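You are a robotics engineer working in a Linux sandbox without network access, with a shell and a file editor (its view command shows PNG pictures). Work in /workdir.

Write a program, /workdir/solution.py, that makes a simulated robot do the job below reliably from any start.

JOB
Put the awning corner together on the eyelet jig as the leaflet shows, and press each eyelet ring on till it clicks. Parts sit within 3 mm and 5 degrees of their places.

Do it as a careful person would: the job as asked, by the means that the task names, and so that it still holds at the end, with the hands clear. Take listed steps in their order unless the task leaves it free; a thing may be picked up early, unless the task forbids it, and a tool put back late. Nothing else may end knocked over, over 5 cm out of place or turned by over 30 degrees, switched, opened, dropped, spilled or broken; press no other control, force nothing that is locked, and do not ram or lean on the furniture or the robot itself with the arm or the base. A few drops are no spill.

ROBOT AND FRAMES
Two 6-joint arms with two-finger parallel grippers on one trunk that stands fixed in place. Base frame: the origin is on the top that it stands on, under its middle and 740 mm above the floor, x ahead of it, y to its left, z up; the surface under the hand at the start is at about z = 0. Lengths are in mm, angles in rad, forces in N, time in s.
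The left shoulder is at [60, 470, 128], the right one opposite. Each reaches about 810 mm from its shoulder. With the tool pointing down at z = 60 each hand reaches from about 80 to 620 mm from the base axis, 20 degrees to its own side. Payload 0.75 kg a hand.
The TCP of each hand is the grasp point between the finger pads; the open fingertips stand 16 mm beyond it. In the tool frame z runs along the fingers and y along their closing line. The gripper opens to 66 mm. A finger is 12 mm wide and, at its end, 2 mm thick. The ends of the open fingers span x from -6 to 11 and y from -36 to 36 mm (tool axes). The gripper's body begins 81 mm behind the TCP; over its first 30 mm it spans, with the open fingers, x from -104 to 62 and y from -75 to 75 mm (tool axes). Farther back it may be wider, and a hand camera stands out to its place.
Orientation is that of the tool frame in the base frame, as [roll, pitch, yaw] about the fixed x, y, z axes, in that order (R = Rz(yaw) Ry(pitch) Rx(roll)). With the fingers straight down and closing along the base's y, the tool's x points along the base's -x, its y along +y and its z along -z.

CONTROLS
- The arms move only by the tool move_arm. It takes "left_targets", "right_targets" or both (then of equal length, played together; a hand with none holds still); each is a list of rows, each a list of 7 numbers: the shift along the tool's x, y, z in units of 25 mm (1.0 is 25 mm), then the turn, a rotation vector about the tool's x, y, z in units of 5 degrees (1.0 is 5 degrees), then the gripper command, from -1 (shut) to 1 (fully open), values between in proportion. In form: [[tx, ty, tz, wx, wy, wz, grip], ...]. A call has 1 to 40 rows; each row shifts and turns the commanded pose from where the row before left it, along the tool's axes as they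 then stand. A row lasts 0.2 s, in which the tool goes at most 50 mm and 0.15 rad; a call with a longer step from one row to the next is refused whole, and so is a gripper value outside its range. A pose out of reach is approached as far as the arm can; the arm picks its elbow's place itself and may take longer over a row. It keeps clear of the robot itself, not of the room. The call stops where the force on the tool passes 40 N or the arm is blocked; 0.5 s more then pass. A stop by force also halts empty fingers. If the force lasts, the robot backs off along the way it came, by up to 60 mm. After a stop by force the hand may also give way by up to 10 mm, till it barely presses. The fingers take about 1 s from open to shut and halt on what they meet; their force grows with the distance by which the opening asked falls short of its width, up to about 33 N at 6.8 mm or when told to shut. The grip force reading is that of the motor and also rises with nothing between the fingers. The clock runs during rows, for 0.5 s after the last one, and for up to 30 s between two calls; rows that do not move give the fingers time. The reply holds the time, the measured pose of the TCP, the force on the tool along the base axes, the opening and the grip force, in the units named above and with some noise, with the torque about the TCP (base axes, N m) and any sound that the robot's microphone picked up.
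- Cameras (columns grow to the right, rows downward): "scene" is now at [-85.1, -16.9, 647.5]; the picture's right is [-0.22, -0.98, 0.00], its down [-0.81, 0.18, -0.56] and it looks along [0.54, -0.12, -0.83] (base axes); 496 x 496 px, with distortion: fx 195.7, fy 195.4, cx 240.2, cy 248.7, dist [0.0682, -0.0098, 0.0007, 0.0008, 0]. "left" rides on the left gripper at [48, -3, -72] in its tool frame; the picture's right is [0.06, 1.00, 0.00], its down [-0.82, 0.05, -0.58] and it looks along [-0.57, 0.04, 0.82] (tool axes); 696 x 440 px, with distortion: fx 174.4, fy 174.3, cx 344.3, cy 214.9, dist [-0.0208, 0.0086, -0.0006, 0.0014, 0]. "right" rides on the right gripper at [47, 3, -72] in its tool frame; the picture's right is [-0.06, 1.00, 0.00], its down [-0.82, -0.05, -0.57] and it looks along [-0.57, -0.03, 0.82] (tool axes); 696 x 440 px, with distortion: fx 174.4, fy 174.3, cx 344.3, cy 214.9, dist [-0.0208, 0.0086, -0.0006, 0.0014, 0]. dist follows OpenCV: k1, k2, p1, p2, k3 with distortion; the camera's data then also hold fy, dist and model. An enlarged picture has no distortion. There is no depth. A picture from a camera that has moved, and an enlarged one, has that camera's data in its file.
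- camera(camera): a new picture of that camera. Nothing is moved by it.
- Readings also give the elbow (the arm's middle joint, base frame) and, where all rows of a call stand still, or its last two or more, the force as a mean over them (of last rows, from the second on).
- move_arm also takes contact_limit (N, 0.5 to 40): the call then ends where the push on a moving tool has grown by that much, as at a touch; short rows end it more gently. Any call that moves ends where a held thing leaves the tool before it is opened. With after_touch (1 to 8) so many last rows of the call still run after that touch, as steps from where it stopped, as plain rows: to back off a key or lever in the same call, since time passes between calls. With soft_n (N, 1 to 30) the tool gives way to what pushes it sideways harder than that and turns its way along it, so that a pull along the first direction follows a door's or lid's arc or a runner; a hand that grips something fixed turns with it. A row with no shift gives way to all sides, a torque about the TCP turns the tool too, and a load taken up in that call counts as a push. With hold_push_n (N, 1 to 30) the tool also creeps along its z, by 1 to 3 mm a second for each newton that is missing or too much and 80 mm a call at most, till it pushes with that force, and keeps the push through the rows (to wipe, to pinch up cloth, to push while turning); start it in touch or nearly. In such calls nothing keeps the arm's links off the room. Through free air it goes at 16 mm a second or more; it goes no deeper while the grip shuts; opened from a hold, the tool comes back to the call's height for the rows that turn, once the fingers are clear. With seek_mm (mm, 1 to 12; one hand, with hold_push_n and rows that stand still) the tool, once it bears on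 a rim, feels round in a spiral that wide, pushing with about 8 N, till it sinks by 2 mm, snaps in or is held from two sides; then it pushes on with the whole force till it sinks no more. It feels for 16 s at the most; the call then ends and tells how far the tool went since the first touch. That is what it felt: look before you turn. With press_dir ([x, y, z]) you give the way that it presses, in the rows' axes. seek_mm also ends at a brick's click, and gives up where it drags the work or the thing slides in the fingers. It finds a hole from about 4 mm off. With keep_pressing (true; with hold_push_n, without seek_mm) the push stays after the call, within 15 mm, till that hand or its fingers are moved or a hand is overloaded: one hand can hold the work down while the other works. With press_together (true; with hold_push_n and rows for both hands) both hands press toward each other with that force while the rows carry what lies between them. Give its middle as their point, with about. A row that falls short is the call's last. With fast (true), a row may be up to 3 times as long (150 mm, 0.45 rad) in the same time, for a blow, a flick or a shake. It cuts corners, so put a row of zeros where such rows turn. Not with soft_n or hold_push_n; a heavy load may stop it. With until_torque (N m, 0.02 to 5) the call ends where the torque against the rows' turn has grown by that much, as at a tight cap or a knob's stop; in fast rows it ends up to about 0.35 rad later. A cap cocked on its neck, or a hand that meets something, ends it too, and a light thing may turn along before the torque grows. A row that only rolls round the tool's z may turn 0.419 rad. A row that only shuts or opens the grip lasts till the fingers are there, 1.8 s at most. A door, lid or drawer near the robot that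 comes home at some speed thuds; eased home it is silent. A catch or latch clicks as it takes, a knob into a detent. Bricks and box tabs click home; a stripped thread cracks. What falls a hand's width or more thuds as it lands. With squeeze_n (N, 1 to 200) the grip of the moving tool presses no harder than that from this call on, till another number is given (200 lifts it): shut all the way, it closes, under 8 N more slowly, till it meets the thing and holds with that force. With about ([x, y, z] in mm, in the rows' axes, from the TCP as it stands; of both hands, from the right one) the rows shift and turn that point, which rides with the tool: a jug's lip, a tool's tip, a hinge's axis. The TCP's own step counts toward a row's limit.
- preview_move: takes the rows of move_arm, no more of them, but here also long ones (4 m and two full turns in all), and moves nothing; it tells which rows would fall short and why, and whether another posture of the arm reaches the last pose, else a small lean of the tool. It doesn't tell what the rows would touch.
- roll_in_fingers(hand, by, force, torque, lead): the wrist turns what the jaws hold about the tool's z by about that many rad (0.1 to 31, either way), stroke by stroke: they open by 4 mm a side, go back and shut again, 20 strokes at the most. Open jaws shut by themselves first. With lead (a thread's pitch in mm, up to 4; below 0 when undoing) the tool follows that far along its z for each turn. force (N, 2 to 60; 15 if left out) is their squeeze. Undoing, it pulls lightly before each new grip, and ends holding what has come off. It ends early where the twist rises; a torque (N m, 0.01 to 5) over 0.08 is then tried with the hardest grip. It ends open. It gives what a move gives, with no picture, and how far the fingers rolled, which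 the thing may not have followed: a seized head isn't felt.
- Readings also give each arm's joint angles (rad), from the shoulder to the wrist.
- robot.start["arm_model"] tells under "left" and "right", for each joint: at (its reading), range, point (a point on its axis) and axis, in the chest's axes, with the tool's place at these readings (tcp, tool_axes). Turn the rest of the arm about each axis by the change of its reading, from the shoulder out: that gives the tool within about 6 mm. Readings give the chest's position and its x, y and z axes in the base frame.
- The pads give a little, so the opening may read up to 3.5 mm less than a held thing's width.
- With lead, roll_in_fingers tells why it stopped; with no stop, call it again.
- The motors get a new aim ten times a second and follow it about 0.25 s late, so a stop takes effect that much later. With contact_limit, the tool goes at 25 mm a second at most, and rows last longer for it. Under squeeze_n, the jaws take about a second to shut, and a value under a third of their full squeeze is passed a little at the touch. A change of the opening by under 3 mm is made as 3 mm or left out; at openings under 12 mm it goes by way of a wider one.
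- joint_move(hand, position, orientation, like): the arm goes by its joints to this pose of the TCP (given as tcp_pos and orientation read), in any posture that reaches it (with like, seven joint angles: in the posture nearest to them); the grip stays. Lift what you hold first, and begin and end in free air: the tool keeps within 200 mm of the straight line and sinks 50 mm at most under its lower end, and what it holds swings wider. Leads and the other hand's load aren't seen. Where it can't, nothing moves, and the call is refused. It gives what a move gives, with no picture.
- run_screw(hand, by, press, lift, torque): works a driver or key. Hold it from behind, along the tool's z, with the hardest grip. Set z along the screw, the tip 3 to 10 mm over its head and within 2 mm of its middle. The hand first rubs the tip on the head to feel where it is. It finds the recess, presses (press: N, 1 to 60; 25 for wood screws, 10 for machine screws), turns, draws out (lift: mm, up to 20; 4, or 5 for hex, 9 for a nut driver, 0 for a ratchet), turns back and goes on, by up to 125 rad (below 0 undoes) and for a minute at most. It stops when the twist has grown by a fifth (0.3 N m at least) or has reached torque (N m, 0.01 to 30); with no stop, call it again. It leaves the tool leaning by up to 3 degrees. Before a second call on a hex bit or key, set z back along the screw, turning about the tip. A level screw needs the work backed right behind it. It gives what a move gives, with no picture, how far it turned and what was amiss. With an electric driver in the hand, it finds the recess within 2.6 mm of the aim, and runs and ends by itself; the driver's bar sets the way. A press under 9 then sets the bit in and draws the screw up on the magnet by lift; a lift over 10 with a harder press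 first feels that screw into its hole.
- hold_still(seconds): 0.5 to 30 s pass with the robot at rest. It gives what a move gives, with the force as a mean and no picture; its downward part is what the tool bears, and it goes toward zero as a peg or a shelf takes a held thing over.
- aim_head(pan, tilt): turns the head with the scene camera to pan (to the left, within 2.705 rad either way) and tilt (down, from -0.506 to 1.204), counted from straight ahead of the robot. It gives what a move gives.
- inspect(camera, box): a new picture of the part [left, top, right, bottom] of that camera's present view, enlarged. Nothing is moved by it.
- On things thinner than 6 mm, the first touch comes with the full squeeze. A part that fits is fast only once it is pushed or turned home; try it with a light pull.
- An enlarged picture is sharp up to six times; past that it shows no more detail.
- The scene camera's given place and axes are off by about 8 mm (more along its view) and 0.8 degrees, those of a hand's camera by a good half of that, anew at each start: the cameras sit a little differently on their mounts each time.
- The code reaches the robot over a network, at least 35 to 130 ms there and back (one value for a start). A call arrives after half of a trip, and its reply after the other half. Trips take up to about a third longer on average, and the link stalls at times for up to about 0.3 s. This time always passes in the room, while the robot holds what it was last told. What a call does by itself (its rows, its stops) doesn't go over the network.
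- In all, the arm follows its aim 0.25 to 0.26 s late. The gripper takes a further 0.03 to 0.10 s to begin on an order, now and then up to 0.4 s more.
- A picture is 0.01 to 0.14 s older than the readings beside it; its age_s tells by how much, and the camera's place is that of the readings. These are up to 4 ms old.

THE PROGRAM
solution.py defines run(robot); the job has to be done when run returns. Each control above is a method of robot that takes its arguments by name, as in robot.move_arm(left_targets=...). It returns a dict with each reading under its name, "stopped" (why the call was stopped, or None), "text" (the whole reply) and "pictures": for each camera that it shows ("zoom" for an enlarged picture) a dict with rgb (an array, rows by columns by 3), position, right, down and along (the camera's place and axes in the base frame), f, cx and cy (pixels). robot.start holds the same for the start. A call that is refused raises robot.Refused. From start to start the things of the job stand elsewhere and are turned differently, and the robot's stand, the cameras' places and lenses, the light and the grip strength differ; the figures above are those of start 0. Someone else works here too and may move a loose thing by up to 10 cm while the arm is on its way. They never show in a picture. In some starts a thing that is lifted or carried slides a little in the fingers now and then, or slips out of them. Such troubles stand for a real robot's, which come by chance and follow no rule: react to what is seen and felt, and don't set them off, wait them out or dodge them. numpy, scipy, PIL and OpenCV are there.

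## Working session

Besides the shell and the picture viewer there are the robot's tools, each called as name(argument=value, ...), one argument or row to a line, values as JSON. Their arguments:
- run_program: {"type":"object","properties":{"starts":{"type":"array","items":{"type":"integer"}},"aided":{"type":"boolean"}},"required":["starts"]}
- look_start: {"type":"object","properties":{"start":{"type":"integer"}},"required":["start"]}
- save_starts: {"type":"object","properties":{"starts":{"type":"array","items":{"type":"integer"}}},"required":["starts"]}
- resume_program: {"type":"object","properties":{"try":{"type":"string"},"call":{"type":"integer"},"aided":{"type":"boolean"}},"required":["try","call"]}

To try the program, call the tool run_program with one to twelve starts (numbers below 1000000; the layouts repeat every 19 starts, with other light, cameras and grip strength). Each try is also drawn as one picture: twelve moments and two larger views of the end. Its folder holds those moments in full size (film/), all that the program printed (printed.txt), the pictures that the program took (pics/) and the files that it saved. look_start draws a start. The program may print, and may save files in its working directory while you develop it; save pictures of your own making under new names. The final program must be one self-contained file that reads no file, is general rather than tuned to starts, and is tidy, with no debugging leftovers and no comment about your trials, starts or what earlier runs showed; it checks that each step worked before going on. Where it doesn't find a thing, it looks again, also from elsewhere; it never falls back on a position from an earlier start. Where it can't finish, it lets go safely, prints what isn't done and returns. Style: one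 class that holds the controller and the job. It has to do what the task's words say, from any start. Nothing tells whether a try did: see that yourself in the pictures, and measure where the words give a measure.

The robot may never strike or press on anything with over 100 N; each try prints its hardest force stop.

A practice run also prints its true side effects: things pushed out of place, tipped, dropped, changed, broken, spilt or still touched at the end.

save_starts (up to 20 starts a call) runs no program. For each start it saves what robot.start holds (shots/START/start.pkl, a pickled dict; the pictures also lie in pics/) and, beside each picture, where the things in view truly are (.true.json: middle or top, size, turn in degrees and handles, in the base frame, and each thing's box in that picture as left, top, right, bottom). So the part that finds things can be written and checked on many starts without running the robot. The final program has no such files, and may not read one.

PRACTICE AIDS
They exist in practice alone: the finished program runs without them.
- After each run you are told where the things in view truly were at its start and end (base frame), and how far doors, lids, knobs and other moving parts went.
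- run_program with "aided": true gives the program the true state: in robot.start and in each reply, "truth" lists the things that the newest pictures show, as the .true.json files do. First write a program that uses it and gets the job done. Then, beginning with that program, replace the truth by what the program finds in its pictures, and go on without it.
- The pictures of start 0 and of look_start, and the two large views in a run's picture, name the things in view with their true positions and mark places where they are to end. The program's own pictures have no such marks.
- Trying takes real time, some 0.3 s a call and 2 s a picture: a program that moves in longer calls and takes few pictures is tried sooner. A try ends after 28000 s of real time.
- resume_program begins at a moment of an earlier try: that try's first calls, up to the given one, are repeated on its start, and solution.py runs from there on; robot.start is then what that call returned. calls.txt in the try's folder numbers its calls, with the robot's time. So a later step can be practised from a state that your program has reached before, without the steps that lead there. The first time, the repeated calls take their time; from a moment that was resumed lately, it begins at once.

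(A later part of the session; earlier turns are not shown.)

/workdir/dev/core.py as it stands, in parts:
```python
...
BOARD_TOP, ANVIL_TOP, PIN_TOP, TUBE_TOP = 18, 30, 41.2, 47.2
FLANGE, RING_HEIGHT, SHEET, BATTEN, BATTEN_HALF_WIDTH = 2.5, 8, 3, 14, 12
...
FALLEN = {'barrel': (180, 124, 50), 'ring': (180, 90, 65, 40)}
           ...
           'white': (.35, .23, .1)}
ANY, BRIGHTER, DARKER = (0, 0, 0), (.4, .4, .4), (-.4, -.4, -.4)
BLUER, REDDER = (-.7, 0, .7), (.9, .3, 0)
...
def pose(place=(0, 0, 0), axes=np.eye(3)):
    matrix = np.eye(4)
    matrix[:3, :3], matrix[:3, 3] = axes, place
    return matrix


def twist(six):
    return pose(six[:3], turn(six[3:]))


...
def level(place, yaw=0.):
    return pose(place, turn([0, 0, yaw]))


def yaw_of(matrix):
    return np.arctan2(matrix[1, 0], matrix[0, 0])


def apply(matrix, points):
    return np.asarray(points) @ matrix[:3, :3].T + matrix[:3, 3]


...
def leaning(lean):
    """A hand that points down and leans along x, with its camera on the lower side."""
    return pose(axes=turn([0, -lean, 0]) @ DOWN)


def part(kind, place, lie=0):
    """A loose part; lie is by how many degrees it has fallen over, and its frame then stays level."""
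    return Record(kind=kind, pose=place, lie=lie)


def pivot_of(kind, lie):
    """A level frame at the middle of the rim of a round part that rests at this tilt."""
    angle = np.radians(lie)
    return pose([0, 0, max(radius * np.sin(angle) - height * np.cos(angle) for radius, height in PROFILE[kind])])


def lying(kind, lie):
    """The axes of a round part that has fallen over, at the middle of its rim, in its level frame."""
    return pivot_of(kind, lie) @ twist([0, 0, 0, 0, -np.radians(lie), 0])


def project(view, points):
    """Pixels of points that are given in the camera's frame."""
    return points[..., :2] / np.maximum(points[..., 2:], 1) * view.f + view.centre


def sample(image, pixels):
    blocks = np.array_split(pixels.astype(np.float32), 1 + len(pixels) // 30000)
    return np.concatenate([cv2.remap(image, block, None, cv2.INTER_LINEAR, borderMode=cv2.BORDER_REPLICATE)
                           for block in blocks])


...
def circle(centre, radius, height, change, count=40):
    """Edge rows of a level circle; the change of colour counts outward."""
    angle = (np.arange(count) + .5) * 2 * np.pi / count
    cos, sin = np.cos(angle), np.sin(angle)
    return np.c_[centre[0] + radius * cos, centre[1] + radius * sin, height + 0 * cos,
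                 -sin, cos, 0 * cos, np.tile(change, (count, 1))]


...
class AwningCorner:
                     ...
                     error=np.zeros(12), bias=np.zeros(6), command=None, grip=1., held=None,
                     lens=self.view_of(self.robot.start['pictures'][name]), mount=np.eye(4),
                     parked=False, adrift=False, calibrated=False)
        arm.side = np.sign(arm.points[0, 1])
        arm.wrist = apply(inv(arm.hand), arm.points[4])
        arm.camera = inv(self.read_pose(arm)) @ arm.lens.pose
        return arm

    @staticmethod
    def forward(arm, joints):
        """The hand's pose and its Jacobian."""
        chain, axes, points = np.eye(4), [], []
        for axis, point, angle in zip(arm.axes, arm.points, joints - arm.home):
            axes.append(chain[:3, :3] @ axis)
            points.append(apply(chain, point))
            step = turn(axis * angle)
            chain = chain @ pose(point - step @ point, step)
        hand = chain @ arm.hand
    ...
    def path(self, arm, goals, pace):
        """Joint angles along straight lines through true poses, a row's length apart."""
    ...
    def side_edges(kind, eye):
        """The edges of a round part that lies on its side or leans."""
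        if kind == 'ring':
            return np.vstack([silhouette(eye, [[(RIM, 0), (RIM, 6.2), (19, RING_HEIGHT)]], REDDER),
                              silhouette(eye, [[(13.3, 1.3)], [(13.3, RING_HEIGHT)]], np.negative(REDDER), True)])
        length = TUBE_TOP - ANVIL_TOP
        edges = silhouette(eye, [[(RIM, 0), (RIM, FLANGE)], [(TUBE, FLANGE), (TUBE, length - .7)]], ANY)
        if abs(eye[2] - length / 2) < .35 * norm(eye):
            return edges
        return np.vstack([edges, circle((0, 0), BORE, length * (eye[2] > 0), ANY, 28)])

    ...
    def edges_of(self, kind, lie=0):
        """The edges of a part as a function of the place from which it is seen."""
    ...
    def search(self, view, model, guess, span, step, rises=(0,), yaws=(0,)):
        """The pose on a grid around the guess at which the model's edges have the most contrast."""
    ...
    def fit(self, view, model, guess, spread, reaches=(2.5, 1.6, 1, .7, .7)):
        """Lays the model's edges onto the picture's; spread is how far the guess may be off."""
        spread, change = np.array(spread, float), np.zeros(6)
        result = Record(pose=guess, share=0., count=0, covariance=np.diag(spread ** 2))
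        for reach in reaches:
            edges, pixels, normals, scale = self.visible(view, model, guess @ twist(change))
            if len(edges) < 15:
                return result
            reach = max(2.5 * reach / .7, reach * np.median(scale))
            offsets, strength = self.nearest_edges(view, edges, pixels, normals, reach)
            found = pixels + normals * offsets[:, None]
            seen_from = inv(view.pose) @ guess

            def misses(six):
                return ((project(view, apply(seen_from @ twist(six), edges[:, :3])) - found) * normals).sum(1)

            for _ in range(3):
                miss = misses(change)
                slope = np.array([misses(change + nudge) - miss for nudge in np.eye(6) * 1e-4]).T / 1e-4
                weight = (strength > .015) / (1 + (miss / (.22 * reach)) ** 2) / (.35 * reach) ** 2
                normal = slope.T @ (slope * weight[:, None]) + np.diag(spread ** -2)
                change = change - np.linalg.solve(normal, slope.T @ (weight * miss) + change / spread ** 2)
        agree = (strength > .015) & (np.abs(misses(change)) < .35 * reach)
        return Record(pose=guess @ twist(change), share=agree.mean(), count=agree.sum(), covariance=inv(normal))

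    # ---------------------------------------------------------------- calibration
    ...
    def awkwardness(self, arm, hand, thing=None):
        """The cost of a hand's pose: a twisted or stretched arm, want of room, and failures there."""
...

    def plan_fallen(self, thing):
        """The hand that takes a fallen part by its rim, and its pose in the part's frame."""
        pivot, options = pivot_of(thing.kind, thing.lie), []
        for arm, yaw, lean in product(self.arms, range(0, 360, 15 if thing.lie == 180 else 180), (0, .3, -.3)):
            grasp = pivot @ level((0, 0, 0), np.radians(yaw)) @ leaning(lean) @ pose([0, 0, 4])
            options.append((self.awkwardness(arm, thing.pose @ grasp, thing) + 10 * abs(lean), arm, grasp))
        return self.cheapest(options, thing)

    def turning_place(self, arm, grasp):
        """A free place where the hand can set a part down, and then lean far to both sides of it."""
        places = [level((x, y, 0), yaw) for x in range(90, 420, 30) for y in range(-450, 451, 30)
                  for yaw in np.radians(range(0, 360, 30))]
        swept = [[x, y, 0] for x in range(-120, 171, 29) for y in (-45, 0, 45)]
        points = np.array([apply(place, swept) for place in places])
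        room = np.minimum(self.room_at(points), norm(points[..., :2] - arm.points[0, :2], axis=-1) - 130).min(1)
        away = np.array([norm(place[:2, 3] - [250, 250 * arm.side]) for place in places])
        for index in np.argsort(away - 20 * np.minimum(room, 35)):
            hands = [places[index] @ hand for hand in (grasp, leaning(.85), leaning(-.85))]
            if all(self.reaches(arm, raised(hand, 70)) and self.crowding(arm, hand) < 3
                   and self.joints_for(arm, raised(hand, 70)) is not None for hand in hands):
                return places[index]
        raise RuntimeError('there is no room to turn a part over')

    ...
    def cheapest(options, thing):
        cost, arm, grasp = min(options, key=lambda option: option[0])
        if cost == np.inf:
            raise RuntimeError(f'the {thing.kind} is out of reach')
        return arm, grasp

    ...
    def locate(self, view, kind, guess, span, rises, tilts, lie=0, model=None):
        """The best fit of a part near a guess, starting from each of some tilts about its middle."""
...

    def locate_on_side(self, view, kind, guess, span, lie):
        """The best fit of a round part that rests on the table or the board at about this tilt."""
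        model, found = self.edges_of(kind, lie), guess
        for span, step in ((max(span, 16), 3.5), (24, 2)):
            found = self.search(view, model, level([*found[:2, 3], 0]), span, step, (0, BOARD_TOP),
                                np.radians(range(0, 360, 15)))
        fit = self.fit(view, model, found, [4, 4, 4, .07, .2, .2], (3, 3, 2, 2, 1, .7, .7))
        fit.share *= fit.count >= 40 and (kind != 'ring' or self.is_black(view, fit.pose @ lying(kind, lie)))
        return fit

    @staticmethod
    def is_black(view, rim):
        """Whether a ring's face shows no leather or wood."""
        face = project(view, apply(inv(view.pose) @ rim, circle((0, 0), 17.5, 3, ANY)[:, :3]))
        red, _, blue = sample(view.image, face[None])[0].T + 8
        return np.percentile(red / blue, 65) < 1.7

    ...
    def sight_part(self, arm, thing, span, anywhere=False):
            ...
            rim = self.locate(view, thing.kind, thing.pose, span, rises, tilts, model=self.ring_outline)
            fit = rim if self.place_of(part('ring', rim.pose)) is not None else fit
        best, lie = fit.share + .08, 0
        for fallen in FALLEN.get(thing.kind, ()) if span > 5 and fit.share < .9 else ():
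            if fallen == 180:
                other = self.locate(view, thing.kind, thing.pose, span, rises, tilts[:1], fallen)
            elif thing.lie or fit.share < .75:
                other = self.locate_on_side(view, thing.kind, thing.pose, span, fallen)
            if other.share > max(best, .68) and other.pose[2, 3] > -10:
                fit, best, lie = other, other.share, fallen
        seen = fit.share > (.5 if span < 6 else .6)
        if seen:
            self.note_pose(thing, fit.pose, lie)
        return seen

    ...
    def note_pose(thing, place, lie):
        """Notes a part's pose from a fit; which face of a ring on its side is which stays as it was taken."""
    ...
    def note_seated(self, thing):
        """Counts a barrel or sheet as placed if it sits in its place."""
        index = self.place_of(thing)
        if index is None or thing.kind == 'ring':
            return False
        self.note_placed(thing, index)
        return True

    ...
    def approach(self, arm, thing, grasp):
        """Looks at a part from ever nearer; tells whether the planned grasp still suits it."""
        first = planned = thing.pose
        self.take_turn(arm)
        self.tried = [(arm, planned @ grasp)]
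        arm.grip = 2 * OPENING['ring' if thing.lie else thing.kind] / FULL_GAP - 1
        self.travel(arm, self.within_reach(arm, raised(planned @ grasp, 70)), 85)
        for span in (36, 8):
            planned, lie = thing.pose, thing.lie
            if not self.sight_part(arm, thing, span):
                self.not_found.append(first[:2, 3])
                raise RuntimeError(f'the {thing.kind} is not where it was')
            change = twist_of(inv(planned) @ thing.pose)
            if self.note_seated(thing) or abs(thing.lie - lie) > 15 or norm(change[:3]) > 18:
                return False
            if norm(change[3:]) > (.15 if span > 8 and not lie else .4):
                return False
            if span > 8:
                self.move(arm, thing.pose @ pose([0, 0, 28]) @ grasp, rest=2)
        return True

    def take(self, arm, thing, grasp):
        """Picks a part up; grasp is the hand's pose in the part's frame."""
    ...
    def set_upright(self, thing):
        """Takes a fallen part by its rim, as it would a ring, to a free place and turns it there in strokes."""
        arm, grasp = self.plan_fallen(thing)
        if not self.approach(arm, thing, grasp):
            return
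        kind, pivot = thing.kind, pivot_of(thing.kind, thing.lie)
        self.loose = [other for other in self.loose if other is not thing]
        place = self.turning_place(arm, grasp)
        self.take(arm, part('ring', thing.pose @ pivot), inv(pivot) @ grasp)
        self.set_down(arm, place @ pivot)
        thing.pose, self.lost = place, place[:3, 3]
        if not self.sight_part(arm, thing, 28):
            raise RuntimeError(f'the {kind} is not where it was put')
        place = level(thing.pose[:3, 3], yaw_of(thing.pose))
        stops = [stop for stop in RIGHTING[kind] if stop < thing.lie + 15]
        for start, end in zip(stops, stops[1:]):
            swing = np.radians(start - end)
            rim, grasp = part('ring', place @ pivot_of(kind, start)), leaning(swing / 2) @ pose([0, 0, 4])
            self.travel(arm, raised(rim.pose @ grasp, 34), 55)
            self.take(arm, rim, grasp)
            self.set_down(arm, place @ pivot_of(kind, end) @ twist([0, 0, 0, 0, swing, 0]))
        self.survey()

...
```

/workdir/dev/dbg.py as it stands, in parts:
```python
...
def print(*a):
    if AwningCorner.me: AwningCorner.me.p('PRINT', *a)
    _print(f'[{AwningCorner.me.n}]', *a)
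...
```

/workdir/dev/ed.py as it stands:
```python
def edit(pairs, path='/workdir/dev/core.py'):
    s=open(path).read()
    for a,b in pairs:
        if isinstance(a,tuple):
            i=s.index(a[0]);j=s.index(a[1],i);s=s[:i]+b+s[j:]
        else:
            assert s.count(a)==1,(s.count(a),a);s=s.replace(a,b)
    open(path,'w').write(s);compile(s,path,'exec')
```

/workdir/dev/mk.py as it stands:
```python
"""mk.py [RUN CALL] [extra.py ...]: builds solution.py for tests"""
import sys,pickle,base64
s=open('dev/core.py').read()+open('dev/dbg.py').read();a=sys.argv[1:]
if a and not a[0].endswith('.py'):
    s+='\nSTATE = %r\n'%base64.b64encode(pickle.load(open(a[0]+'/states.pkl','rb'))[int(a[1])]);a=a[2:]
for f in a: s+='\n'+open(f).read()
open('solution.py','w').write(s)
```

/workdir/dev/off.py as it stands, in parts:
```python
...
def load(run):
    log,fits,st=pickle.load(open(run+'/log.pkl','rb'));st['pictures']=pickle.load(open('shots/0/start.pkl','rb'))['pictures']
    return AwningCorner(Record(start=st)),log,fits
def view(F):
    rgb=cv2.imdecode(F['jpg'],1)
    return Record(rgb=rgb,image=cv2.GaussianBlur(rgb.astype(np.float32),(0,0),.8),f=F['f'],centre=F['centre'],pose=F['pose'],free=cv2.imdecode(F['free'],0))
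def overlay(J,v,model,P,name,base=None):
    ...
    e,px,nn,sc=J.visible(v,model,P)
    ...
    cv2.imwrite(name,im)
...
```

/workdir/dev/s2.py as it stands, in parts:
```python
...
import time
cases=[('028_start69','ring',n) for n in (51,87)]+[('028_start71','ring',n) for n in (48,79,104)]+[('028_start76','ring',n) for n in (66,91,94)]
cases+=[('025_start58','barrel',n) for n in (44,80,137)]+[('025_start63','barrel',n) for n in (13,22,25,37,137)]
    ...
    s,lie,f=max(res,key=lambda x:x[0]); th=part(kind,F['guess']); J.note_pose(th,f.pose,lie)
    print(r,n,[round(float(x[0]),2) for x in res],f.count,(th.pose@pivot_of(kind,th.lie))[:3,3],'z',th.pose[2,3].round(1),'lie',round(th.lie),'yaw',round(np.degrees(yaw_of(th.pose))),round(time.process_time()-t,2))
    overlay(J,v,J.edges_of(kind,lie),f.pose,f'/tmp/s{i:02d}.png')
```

View /workdir/dev/a.png

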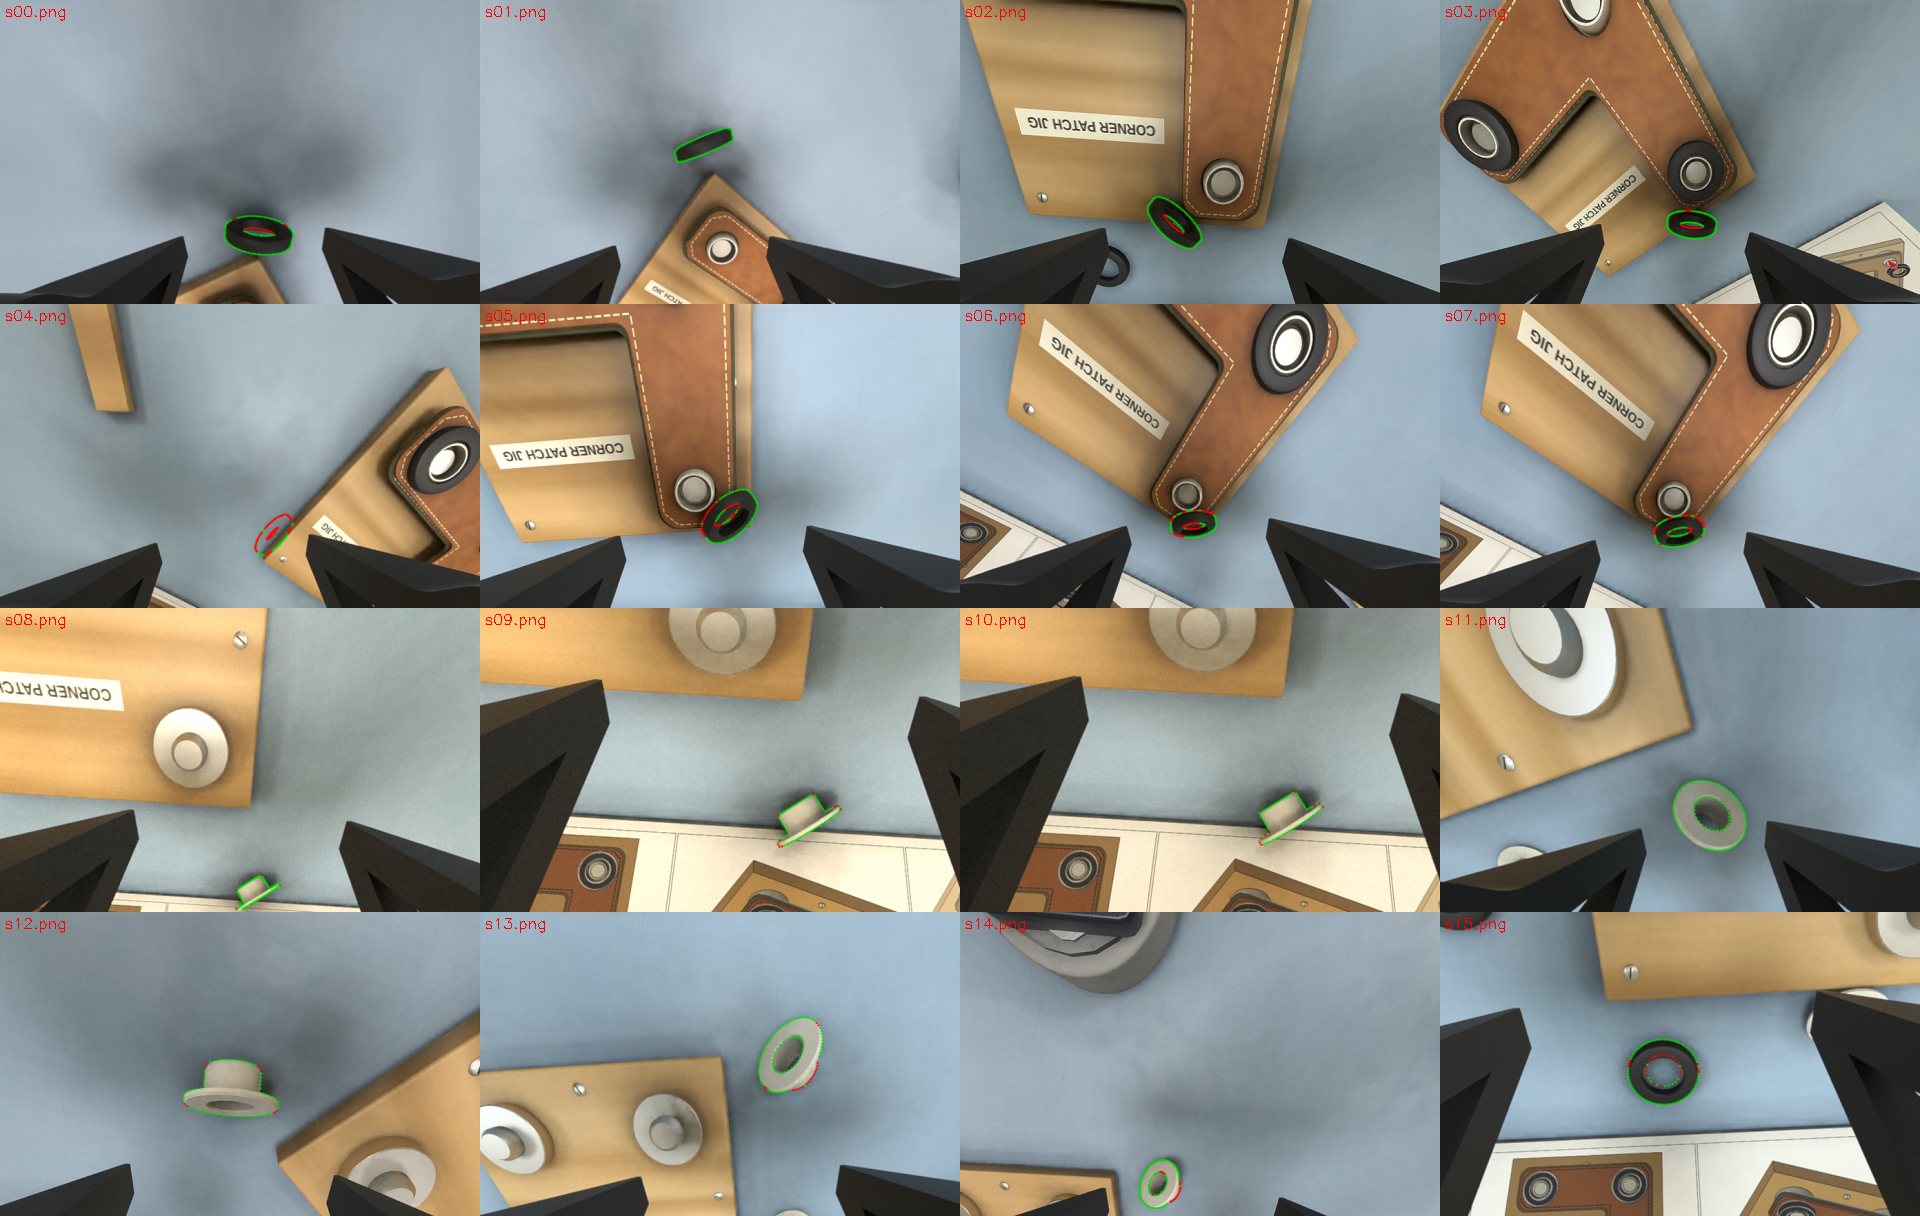

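```bash
cd /workdir; cat > dev/s3.py <<'EOF'
from off import *
cases=[('028_start69','ring',51),('028_start71','ring',48)]+[('028_start76','ring',n) for n in (66,91,94)]
cache={};rows=[]
for i,(r,kind,n) in enumerate(cases):
    if r not in cache: cache[r]=load('runs/'+r)
    J,log,fits=cache[r]
    F=[f for f in fits if f['nf']==n][0]; v=view(F); J.jig=F['jig']; J.placed=F['placed']
    ims=[];c=None
    for lie in FALLEN[kind][1:]:
        f=J.locate_on_side(v,kind,F['guess'],75,lie); th=part(kind,F['guess']); J.note_pose(th,f.pose,lie)
        print(r,n,lie,round(f.share,2),f.count,(th.pose@pivot_of(kind,th.lie))[:3,3],'z',th.pose[2,3].round(1),'lie',round(th.lie),'yaw',round(np.degrees(yaw_of(th.pose))),J.is_black(v,f.pose@lying(kind,lie)))
        if c is None: c=project(v,apply(inv(v.pose),(f.pose@pivot_of(kind,lie))[:3,3])).astype(int)
        overlay(J,v,J.edges_of(kind,lie),f.pose,'/tmp/t.png'); ims.append(cv2.imread('/tmp/t.png'))
    ims.insert(0,np.uint8(255*(v.rgb[...,::-1]/255)**.5))
    rows.append(np.vstack([cv2.resize(cv2.getRectSubPix(im,(120,110),tuple(map(float,c))),None,fx=2.6,fy=2.6,interpolation=cv2.INTER_CUBIC) for im in ims]))
cv2.imwrite('dev/a.png',np.hstack(rows))
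EOF
python3 dev/s3.py
```

```text
028_start69 51 90 0.83 82 [ 170.04 -215.16   21.36] z -0.7 lie 89 yaw 56 True
028_start69 51 65 0.7 44 [ 214.34 -202.64   17.44] z -3.8 lie 66 yaw -90 True
028_start69 51 40 0.41 41 [ 171.64 -213.55   14.35] z -2.4 lie 139 yaw 68 True
028_start71 48 90 0.85 81 [308.86  22.07  40.48] z 18.4 lie 89 yaw -38 True
028_start71 48 65 0.0 29 [307.52  23.81  37.05] z 15.8 lie 116 yaw -45 True
028_start71 48 40 0.42 43 [316.99  18.43  22.09] z 4.7 lie 137 yaw -50 True
028_start76 66 90 0.68 72 [400.95 -15.9   35.76] z 13.6 lie 79 yaw 34 True
028_start76 66 65 0.0 30 [413.87  -9.7   23.03] z 1.8 lie 115 yaw 41 True
028_start76 66 40 0.53 59 [401.89 -15.21  35.07] z 18.8 lie 141 yaw 51 True
028_start76 91 90 0.0 31 [381.52 -60.78  23.09] z 1.0 lie 91 yaw -89 False
028_start76 91 65 0.0 33 [411.77  -6.77  20.61] z -0.9 lie 113 yaw 45 True
028_start76 91 40 0.53 54 [401.61 -14.88  34.53] z 17.9 lie 140 yaw 46 True
028_start76 94 90 0.65 67 [398.56 -17.37  37.65] z 15.5 lie 84 yaw 47 True
028_start76 94 65 0.0 32 [410.88  -6.19  20.58] z -1.0 lie 112 yaw 47 True
028_start76 94 40 0.55 57 [401.42 -14.78  34.32] z 17.9 lie 141 yaw 45 True
```

View /workdir/dev/a.png

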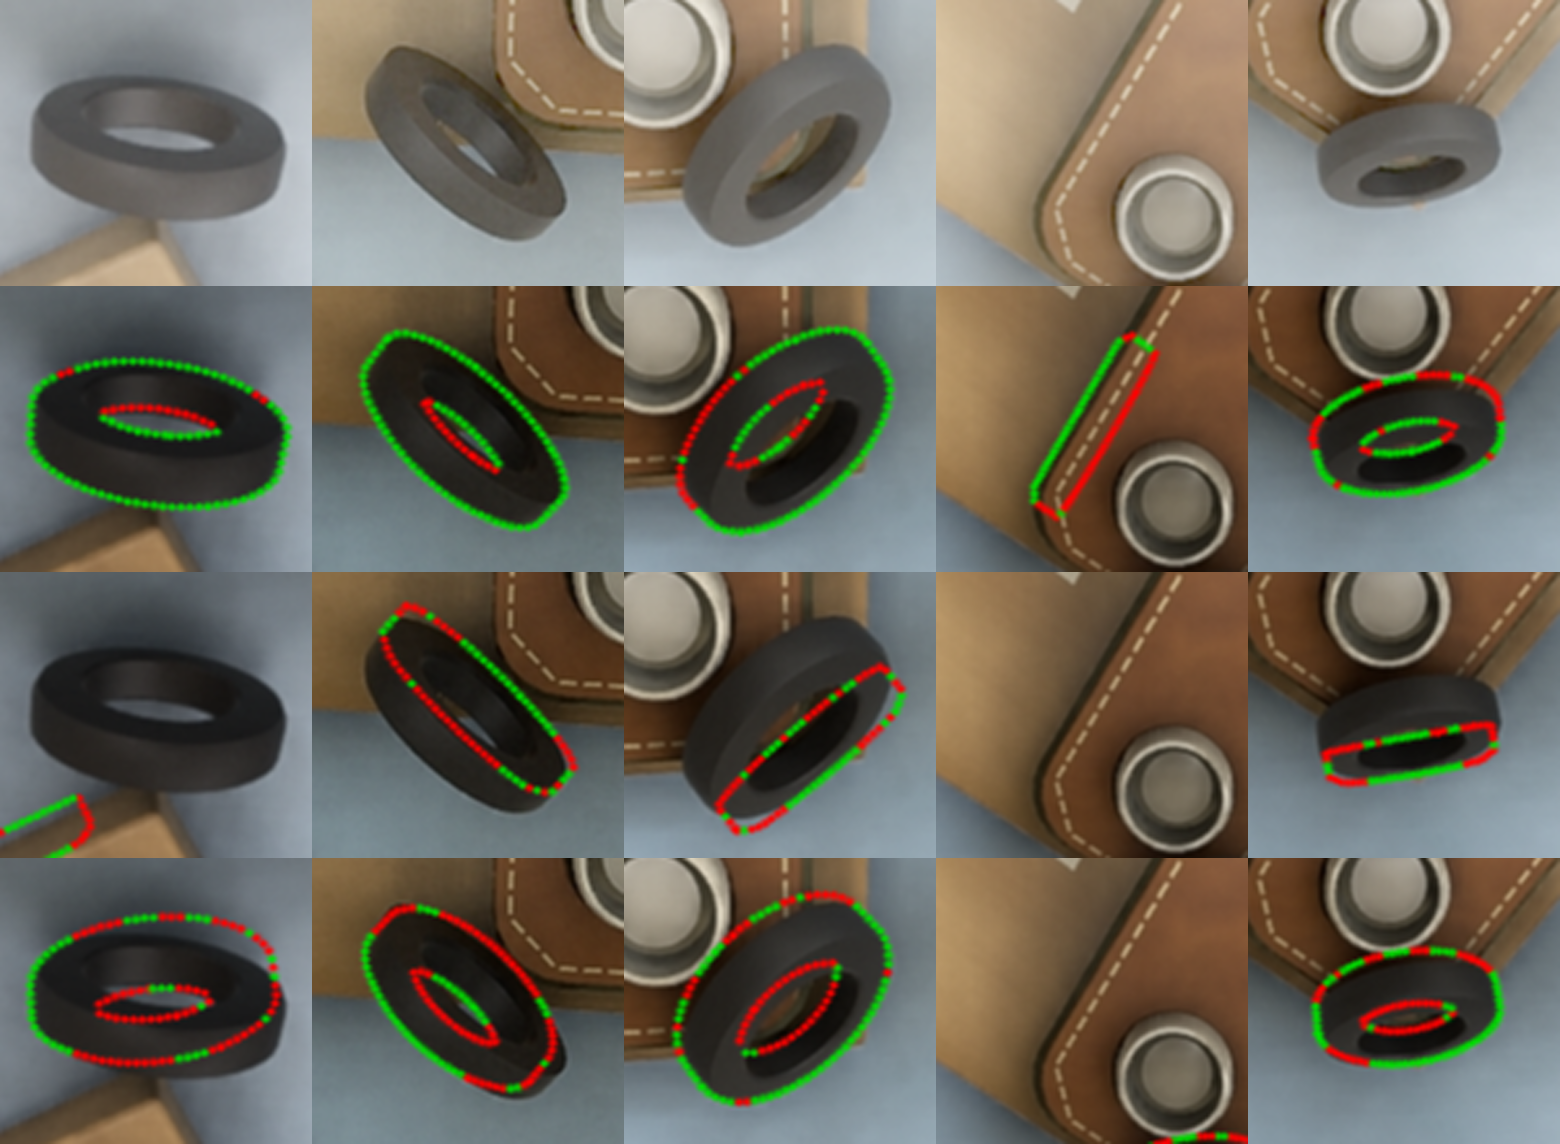

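```bash
cd /workdir; cat > /tmp/e5.py <<'EOF'
import sys; sys.path.insert(0,'/workdir/dev')
from ed import edit
edit([
(("    def locate_on_side(","    @staticmethod\n    def is_black"),'''    def locate_on_side(self, view, kind, guess, span, lie):
        """The best fit of a round part that rests on the table or the board at about this tilt."""
        model, rim, found = self.edges_of(kind, lie), lying(kind, lie), guess
        for span, step in ((max(span, 16), 3.5), (24, 2)):
            found = self.search(view, model, level([*found[:2, 3], 0]), span, step, (0, BOARD_TOP),
                                np.radians(range(0, 360, 15)))
        faces = [found, found @ rim @ twist([0, 0, 2, 0, np.pi, 0]) @ inv(rim)][:1 + (kind == 'ring')]
        fit = max((self.fit(view, model, face, [4, 4, 4, .15, .2, .15], (3, 3, 2, 2, 1, 1)) for face in faces),
                  key=lambda fit: fit.share)
        fit.share *= fit.count >= 48 and (kind != 'ring' or self.is_black(view, fit.pose @ rim))
        return fit

'''),
("[[(13.3, 1.3)], [(13.3, RING_HEIGHT)]]","[[(13.3, H0)], [(13.3, H1)]]"),
("ANY, BRIGHTER, DARKER =","H0, H1 = 0, 8\nANY, BRIGHTER, DARKER ="),
])
EOF
python3 /tmp/e5.py; for h in "0, 8" "1.3, 8" ".5, 7.5" "0, 7"; do sed -i "s/^H0, H1 = .*/H0, H1 = $h/" dev/core.py; echo $h; python3 dev/s3.py | awk '$4>.5'; done
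```

```text
0, 8
028_start69 51 90 1.0 95 [ 170.   -215.21   21.41] z -0.6 lie 89 yaw 56 True
028_start69 51 65 0.87 53 [ 210.57 -205.25   23.07] z 1.9 lie 64 yaw -89 True
028_start69 51 40 0.75 73 [ 171.23 -213.4    21.57] z 4.4 lie 138 yaw 50 True
028_start71 48 90 0.99 89 [308.8   22.1   40.63] z 18.6 lie 89 yaw -38 True
028_start71 48 65 0.83 55 [308.79  22.6   38.74] z 17.8 lie 118 yaw -44 True
028_start71 48 40 0.82 75 [311.16  20.5   39.62] z 21.1 lie 132 yaw -49 True
028_start76 66 90 0.64 68 [400.68 -16.26  36.02] z 13.9 lie 78 yaw 32 True
028_start76 66 40 0.75 78 [402.57 -14.53  35.66] z 18.2 lie 137 yaw 49 True
028_start76 91 40 0.76 77 [402.11 -14.3   33.74] z 17.7 lie 142 yaw 51 True
028_start76 94 90 0.68 69 [398.95 -17.05  36.94] z 14.7 lie 84 yaw 47 True
028_start76 94 40 0.78 80 [401.87 -14.26  33.76] z 17.8 lie 142 yaw 49 True
1.3, 8
028_start69 51 90 0.87 85 [ 170.04 -215.19   21.42] z -0.6 lie 89 yaw 56 True
028_start69 51 65 0.87 53 [ 210.57 -205.25   23.07] z 1.9 lie 64 yaw -89 True
028_start69 51 40 0.82 82 [ 171.53 -212.9    20.99] z 4.1 lie 139 yaw 50 True
028_start71 48 90 0.84 81 [308.91  22.08  40.39] z 18.3 lie 89 yaw -38 True
028_start71 48 65 0.83 55 [308.79  22.6   38.74] z 17.8 lie 118 yaw -44 True
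028_start71 48 40 0.53 55 [317.21  18.58  22.13] z 4.8 lie 137 yaw -49 True
028_start76 66 90 0.7 74 [401.02 -15.93  35.61] z 13.5 lie 78 yaw 34 True
028_start76 66 40 0.71 77 [402.1  -15.05  35.33] z 18.9 lie 141 yaw 50 True
028_start76 91 40 0.76 77 [402.36 -14.14  34.1 ] z 17.6 lie 140 yaw 49 True
028_start76 94 90 0.75 78 [398.78 -17.21  37.16] z 15.0 lie 84 yaw 47 True
028_start76 94 40 0.79 81 [401.88 -14.2   34.43] z 18.1 lie 141 yaw 49 True
.5, 7.5
028_start69 51 90 0.98 96 [ 169.95 -215.43   21.92] z -0.1 lie 90 yaw 56 True
028_start69 51 65 0.87 53 [ 210.57 -205.25   23.07] z 1.9 lie 64 yaw -89 True
028_start69 51 40 0.73 73 [ 171.21 -213.44   21.68] z 4.5 lie 138 yaw 50 True
028_start71 48 90 0.9 84 [308.69  22.12  40.93] z 18.9 lie 89 yaw -38 True
028_start71 48 65 0.83 55 [308.79  22.6   38.74] z 17.8 lie 118 yaw -44 True
028_start71 48 40 0.64 63 [314.49  19.55  31.88] z 13.6 lie 133 yaw -50 True
028_start76 66 90 0.67 71 [400.84 -16.16  35.78] z 13.6 lie 78 yaw 33 True
028_start76 66 40 0.72 76 [402.52 -14.71  35.51] z 18.2 lie 137 yaw 49 True
028_start76 91 40 0.78 80 [401.95 -14.36  34.14] z 18.0 lie 142 yaw 51 True
028_start76 94 90 0.74 75 [398.89 -17.1   37.34] z 15.2 lie 84 yaw 47 True
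028_start76 94 40 0.83 85 [401.58 -14.53  34.66] z 18.5 lie 142 yaw 49 True
0, 7
028_start69 51 90 0.86 85 [ 169.95 -215.33   21.64] z -0.4 lie 89 yaw 56 True
028_start69 51 65 0.87 53 [ 210.57 -205.25   23.07] z 1.9 lie 64 yaw -89 True
028_start69 51 40 0.74 73 [ 171.22 -213.42   21.61] z 4.4 lie 138 yaw 50 True
028_start71 48 90 0.85 80 [308.72  22.11  40.9 ] z 18.9 lie 89 yaw -38 True
028_start71 48 65 0.83 55 [308.79  22.6   38.74] z 17.8 lie 118 yaw -44 True
028_start71 48 40 0.65 63 [314.62  19.68  31.64] z 13.5 lie 133 yaw -49 True
028_start76 66 90 0.63 67 [400.75 -16.24  35.93] z 13.8 lie 77 yaw 33 True
028_start76 66 40 0.66 69 [402.8  -14.69  35.19] z 18.2 lie 139 yaw 48 True
028_start76 91 40 0.78 80 [401.81 -14.52  34.31] z 18.1 lie 142 yaw 51 True
028_start76 94 90 0.67 68 [399.04 -16.99  37.34] z 15.2 lie 85 yaw 47 True
028_start76 94 40 0.78 80 [401.46 -14.64  34.64] z 18.5 lie 142 yaw 48 True
```

```bash
cd /workdir; cat > /tmp/e6.py <<'EOF'
import sys,re; sys.path.insert(0,'/workdir/dev')
s=open('/workdir/dev/core.py').read(); s=re.sub(r'H0, H1 = .*\n','',s).replace('(13.3, H0)','(13.3, 0)').replace('(13.3, H1)','(13.3, RING_HEIGHT)'); open('/workdir/dev/core.py','w').write(s)
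EOF
python3 /tmp/e6.py; cat > dev/s4.py <<'EOF'
from off import *
import glob
def ratio(v,rim):
    face = project(v, apply(inv(v.pose) @ rim, circle((0, 0), 17.5, 3, ANY)[:, :3]))
    return np.percentile(sample(v.image, face[None])[0].sum(-1),75)/np.percentile(v.image[::8,::8].sum(-1),80)
R={}
for r in sorted(glob.glob('runs/026_*'))+sorted(glob.glob('runs/028_*')):
    J,log,fits=load(r)
    for F in fits:
        if F['who'] in('sight_part:ring','sight_held:ring','sight_part:ringO') and F['share']>.7:
            R.setdefault((F['who'],F['fit'][2,3]>25),[]).append(ratio(view(F),F['fit']@lying('ring',0)))
for k,x in R.items(): print(k,len(x),np.percentile(x,[0,50,95,100]))
for r,n in [('028_start69',51),('028_start71',48),('028_start71',104),('028_start76',66),('028_start76',91)]:
    J,log,fits=load('runs/'+r); F=[f for f in fits if f['nf']==n][0]; v=view(F)
    for lie in (90,65,40):
        f=J.locate_on_side(v,'ring',F['guess'],75,lie); print(r,n,lie,round(f.share,2),f.count,round(ratio(v,f.pose@lying('ring',lie)),2))
EOF
python3 dev/s4.py
```

```text
('sight_part:ring', np.False_) 145 [0.2  0.29 0.37 0.46]
('sight_held:ring', np.True_) 51 [0.14 0.24 0.33 0.35]
('sight_part:ringO', np.True_) 54 [0.24 0.34 0.44 0.5 ]
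('sight_part:ring', np.True_) 12 [0.26 0.35 0.47 0.5 ]
028_start69 51 90 1.0 95 0.17
028_start69 51 65 0.87 53 0.43
028_start69 51 40 0.75 73 0.24
028_start71 48 90 0.99 89 0.22
028_start71 48 65 0.83 55 0.16
028_start71 48 40 0.82 75 0.22
028_start71 104 90 0.0 25 0.81
028_start71 104 65 0.91 58 0.47
028_start71 104 40 0.0 27 0.44
028_start76 66 90 0.64 68 0.23
028_start76 66 65 0.0 35 0.31
028_start76 66 40 0.75 78 0.25
028_start76 91 90 0.0 39 0.36
028_start76 91 65 0.0 39 0.26
028_start76 91 40 0.76 77 0.21
```

```bash
cd /workdir; cat > /tmp/e7.py <<'EOF'
import sys; sys.path.insert(0,'/workdir/dev')
from ed import edit
edit([
("""        \"\"\"Lays the model's edges onto the picture's; spread is how far the guess may be off.\"\"\"
""","""        \"\"\"Lays the model's edges onto the picture's; spread is how far the guess may be off.

        It tells which share of the edges agree: of all, and of those that run in the worst direction.
        \"\"\"
"""),
("Record(pose=guess, share=0., count=0,","Record(pose=guess, share=0., worst=0., count=0,"),
("""        return Record(pose=guess @ twist(change), share=agree.mean(), count=agree.sum(), covariance=inv(normal))
""","""        shares = np.linalg.eigvals(np.linalg.pinv(normals.T @ normals) @ normals[agree].T @ normals[agree])
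        return Record(pose=guess @ twist(change), share=agree.mean(), worst=shares.real.min(), count=agree.sum(),
                      covariance=inv(normal))
"""),
("fit.share *= fit.count >= 48 and (kind","fit.share *= fit.count >= 48 and fit.worst > .55 and (kind"),
("""            if other.share > max(best, .68) and other.pose[2, 3] > -10:
""","""            if other.share > max(best, .68) and (other.pose @ lying(thing.kind, fallen))[2, 3] > -6 + 12 * (fallen < 180):
"""),
])
EOF
python3 /tmp/e7.py; sed -i 's/\[round(float(x\[0\]),2) for x in res\]/[(round(float(x[0]),2),round(float(x[2].worst),2)) for x in res]/' dev/s2.py; python3 dev/s2.py; grep -n "best, lie = fit.share" -A12 dev/core.py
```

```text
028_start69 51 [(1.0, 1.0), (0.0, 0.33), (0.75, 0.69)] 95 [ 170.   -215.21   21.41] z -0.6 lie 89 yaw 56 4.56
028_start69 87 [(1.0, 1.0), (0.0, 0.67), (0.0, 0.36)] 65 [ 170.33 -215.6    20.86] z -1.2 lie 90 yaw 56 4.48
028_start71 48 [(0.99, 0.98), (0.83, 0.81), (0.82, 0.8)] 89 [308.8   22.1   40.63] z 18.6 lie 89 yaw -38 4.54
028_start71 79 [(0.97, 0.96), (0.0, 0.49), (0.99, 0.99)] 95 [314.98  24.22  39.42] z 22.4 lie 138 yaw -47 2.15
028_start71 104 [(0.0, 0.3), (0.0, 0.45), (0.0, 0.52)] 25 [ 288.8  -110.85   22.09] z -0.1 lie 94 yaw 86 4.26
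028_start76 66 [(0.64, 0.6), (0.0, 0.24), (0.75, 0.69)] 78 [402.57 -14.53  35.66] z 18.2 lie 137 yaw 49 4.4
028_start76 91 [(0.0, 0.26), (0.0, 0.35), (0.76, 0.69)] 77 [402.11 -14.3   33.74] z 17.7 lie 142 yaw 51 4.29
028_start76 94 [(0.68, 0.63), (0.0, 0.41), (0.78, 0.72)] 80 [401.87 -14.26  33.76] z 17.8 lie 142 yaw 49 4.16
025_start58 44 [(0.97, 0.96), (0.76, 0.75)] 69 [491.77  53.61  22.41] z 3.5 lie 124 yaw 42 2.74
025_start58 80 [(0.88, 0.86), (0.77, 0.77)] 64 [492.51  53.9   20.94] z 2.0 lie 124 yaw 42 2.84
025_start58 137 [(0.88, 0.82), (0.73, 0.73)] 64 [492.57  53.76  20.4 ] z 1.4 lie 124 yaw 42 2.83
025_start63 13 [(1.0, 1.0), (0.0, 0.52)] 98 [172.22  33.29  19.45] z 0.5 lie 124 yaw -133 3.26
025_start63 22 [(0.95, 0.86), (0.0, 0.05)] 69 [170.59  32.96  18.04] z -0.9 lie 124 yaw -134 3.12
025_start63 25 [(0.99, 0.98), (0.0, 0.44)] 101 [172.29  33.21  15.85] z -3.2 lie 125 yaw -134 3.25
025_start63 37 [(1.0, 1.0), (0.0, 0.53)] 102 [173.65  33.47  14.84] z -4.1 lie 125 yaw -134 3.03
025_start63 137 [(0.83, 0.8), (0.79, 0.78)] 93 [ 408.09 -173.94    5.78] z -13.3 lie 123 yaw 173 2.89
1211:        best, lie = fit.share + .08, 0
1212-        for fallen in FALLEN.get(thing.kind, ()) if span > 5 and fit.share < .9 else ():
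1213-            if fallen == 180:
1214-                other = self.locate(view, thing.kind, thing.pose, span, rises, tilts[:1], fallen)
1215-            elif thing.lie or fit.share < .75:
1216-                other = self.locate_on_side(view, thing.kind, thing.pose, span, fallen)
1217-            if other.share > max(best, .68) and (other.pose @ lying(thing.kind, fallen))[2, 3] > -6 + 12 * (fallen < 180):
1218-                fit, best, lie = other, other.share, fallen
1219-        seen = fit.share > (.5 if span < 6 else .6)
1220-        if seen:
1221-            self.note_pose(thing, fit.pose, lie)
1222-        return seen
1223-
```

```bash
cd /workdir; cat > /tmp/e8.py <<'EOF'
import sys; sys.path.insert(0,'/workdir/dev')
from ed import edit
edit([
(("        best, lie = fit.share + .08, 0","        seen = fit.share > (.5 if span < 6"),
'''        best, lie = max(fit.share + .08, .68), 0
        lies = FALLEN.get(thing.kind, ()) if span > 5 and fit.share < .9 else ()
        for fallen in lies if thing.lie or fit.share < .75 else lies[:1]:
            other = (self.locate_on_side(view, thing.kind, thing.pose, span, fallen) if fallen % 180
                     else self.locate(view, thing.kind, thing.pose, span, rises, tilts[:1], fallen))
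            if other.share > best:
                fit, best, lie = other, other.share + .03, fallen
'''),
("""        fit.share *= fit.count >= 48 and fit.worst > .55 and (kind != 'ring' or self.is_black(view, fit.pose @ rim))
""","""        fit.share *= fit.count >= 48 and fit.worst > .55 and (fit.pose @ rim)[2, 3] > 9
        fit.share *= kind != 'ring' or self.is_black(view, fit.pose @ rim)
"""),
("""            if self.note_seated(thing) or abs(thing.lie - lie) > 15 or norm(change[:3]) > 18:
                return False
            if norm(change[3:]) > (.15 if span > 8 and not lie else .4):
                return False
""","""            turned_over = thing.lie != lie and not (thing.lie % 180 and lie % 180)
            moved = norm(change[:3]) > 18 or norm(change[3:]) > (.15 if span > 8 and not lie else .4)
            if self.note_seated(thing) or turned_over or moved:
                return False
"""),
(("    def plan_fallen(self, thing):","    def turning_place("),'''    def plan_fallen(self, thing):
        """The hand that takes a fallen part by its rim, and its pose in the level frame there."""
        pivot, options = thing.pose @ pivot_of(thing.kind, thing.lie), []
        for arm, yaw, lean in product(self.arms, range(0, 360, 15 if thing.lie == 180 else 180), (0, .3, -.3)):
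            grasp = level((0, 0, 0), np.radians(yaw)) @ leaning(lean) @ pose([0, 0, 4])
            options.append((self.awkwardness(arm, pivot @ grasp, thing) + 10 * abs(lean), arm, grasp))
        return self.cheapest(options, thing)

'''),
("""        arm, grasp = self.plan_fallen(thing)
        if not self.approach(arm, thing, grasp):
""","""        arm, grasp = self.plan_fallen(thing)
        if not self.approach(arm, thing, pivot_of(thing.kind, thing.lie) @ grasp):
"""),
("""        place = self.turning_place(arm, grasp)
        self.take(arm, part('ring', thing.pose @ pivot), inv(pivot) @ grasp)
""","""        place = self.turning_place(arm, pivot @ grasp)
        self.take(arm, part('ring', thing.pose @ pivot), grasp)
"""),
])
EOF
python3 /tmp/e8.py; grep -n "CHECKPOINT\|DROP" runs/028_start{69,71,76}/trace.txt | grep -A1 DROP; python3 dev/mk.py runs/028_start76 285
```

```text
runs/028_start69/trace.txt:113:[158 t261.5] PRINT Setback: DROP ring [  33. -116.].
runs/028_start69/trace.txt:116:[164 t268.0] CHECKPOINT 164
--
runs/028_start69/trace.txt:148:[206 t332.1] PRINT Setback: DROP ring [ -40. -156.].
runs/028_start69/trace.txt:151:[212 t340.7] CHECKPOINT 212
--
runs/028_start71/trace.txt:115:[146 t234.1] PRINT Setback: DROP ring [  29. -103.].
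runs/028_start71/trace.txt:118:[152 t240.6] CHECKPOINT 152
--
runs/028_start71/trace.txt:150:[190 t306.5] PRINT Setback: DROP ring [129. -16.].
runs/028_start71/trace.txt:153:[196 t313.3] CHECKPOINT 196
--
runs/028_start76/trace.txt:120:[153 t261.2] PRINT Setback: DROP ring [  35. -153.].
runs/028_start76/trace.txt:123:[159 t267.4] CHECKPOINT 159
--
runs/028_start76/trace.txt:178:[237 t394.0] PRINT Setback: DROP ring [ -40. -104.].
runs/028_start76/trace.txt:181:[243 t400.7] CHECKPOINT 243
--
runs/028_start76/trace.txt:209:[279 t462.7] PRINT Setback: DROP ring [127.  22.].
runs/028_start76/trace.txt:212:[285 t470.1] CHECKPOINT 285
```

resume_program(
  try="028_start76",
  call=285,
)

```text
start 76: the program ran to its end; ended at 1007 s after 143 calls; force stops 0; side effects: none; picture: runs/029_start76/film.png
truly, at the start (base frame, mm): canvas corner patch middle [412.0, 246.0, 16.0], turned -100.0 degrees; leather wear strip middle [358.0, -451.0, 16.0], turned -113.0 degrees; eyelet barrel middle [187.0, 42.0, 9.0], turned -84.0 degrees; eyelet barrel middle [442.0, -221.0, 9.0], turned -40.0 degrees; eyelet barrel middle [150.0, 110.0, 9.0], turned 86.0 degrees; eyelet ring middle [315.0, -279.0, 4.0], turned 66.0 degrees; eyelet ring middle [434.0, 103.0, 4.0], turned -65.0 degrees; eyelet ring middle [155.0, -297.0, 4.0], turned 30.0 degrees; batten rest middle [413.0, 244.0, 7.0], turned -100.0 degrees; leaflet middle [611.0, -100.0, 133.0], turned -90.0 degrees; batten rest middle [359.0, -453.0, 7.0], turned -113.0 degrees
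truly, at the end (base frame, mm): canvas corner patch middle [318.0, -100.0, 34.0], turned -90.0 degrees; leather wear strip middle [318.0, -100.0, 37.0], turned -90.0 degrees; eyelet barrel middle [262.0, -154.0, 39.0], turned -115.0 degrees; eyelet barrel middle [373.0, -45.0, 39.0], turned -149.0 degrees; eyelet barrel middle [263.0, -45.0, 39.0], turned 88.0 degrees; eyelet ring middle [262.0, -154.0, 43.0], turned -78.0 degrees; eyelet ring middle [396.0, -22.0, 36.0], turned -49.0 degrees; eyelet ring middle [263.0, -45.0, 43.0], turned 120.0 degrees; batten rest middle [358.0, -453.0, 7.0], turned -113.0 degrees; batten rest middle [413.0, 245.0, 7.0], turned -100.0 degrees
[285] hunt ring
[287] set upright ring 137
[289] Setback: the ring is not where it was.
[292] hunt ring
[294] set upright ring 142
[296] Setback: the ring is not where it was.
[299] hunt ring
[331] Setback: no ring in sight.
[334] hunt ring
[376] Setback: no ring in sight.
[379] hunt ring
[427] Setback: no ring in sight.
[428] Not fitted: 1 ring.
[428] cpu 288
```

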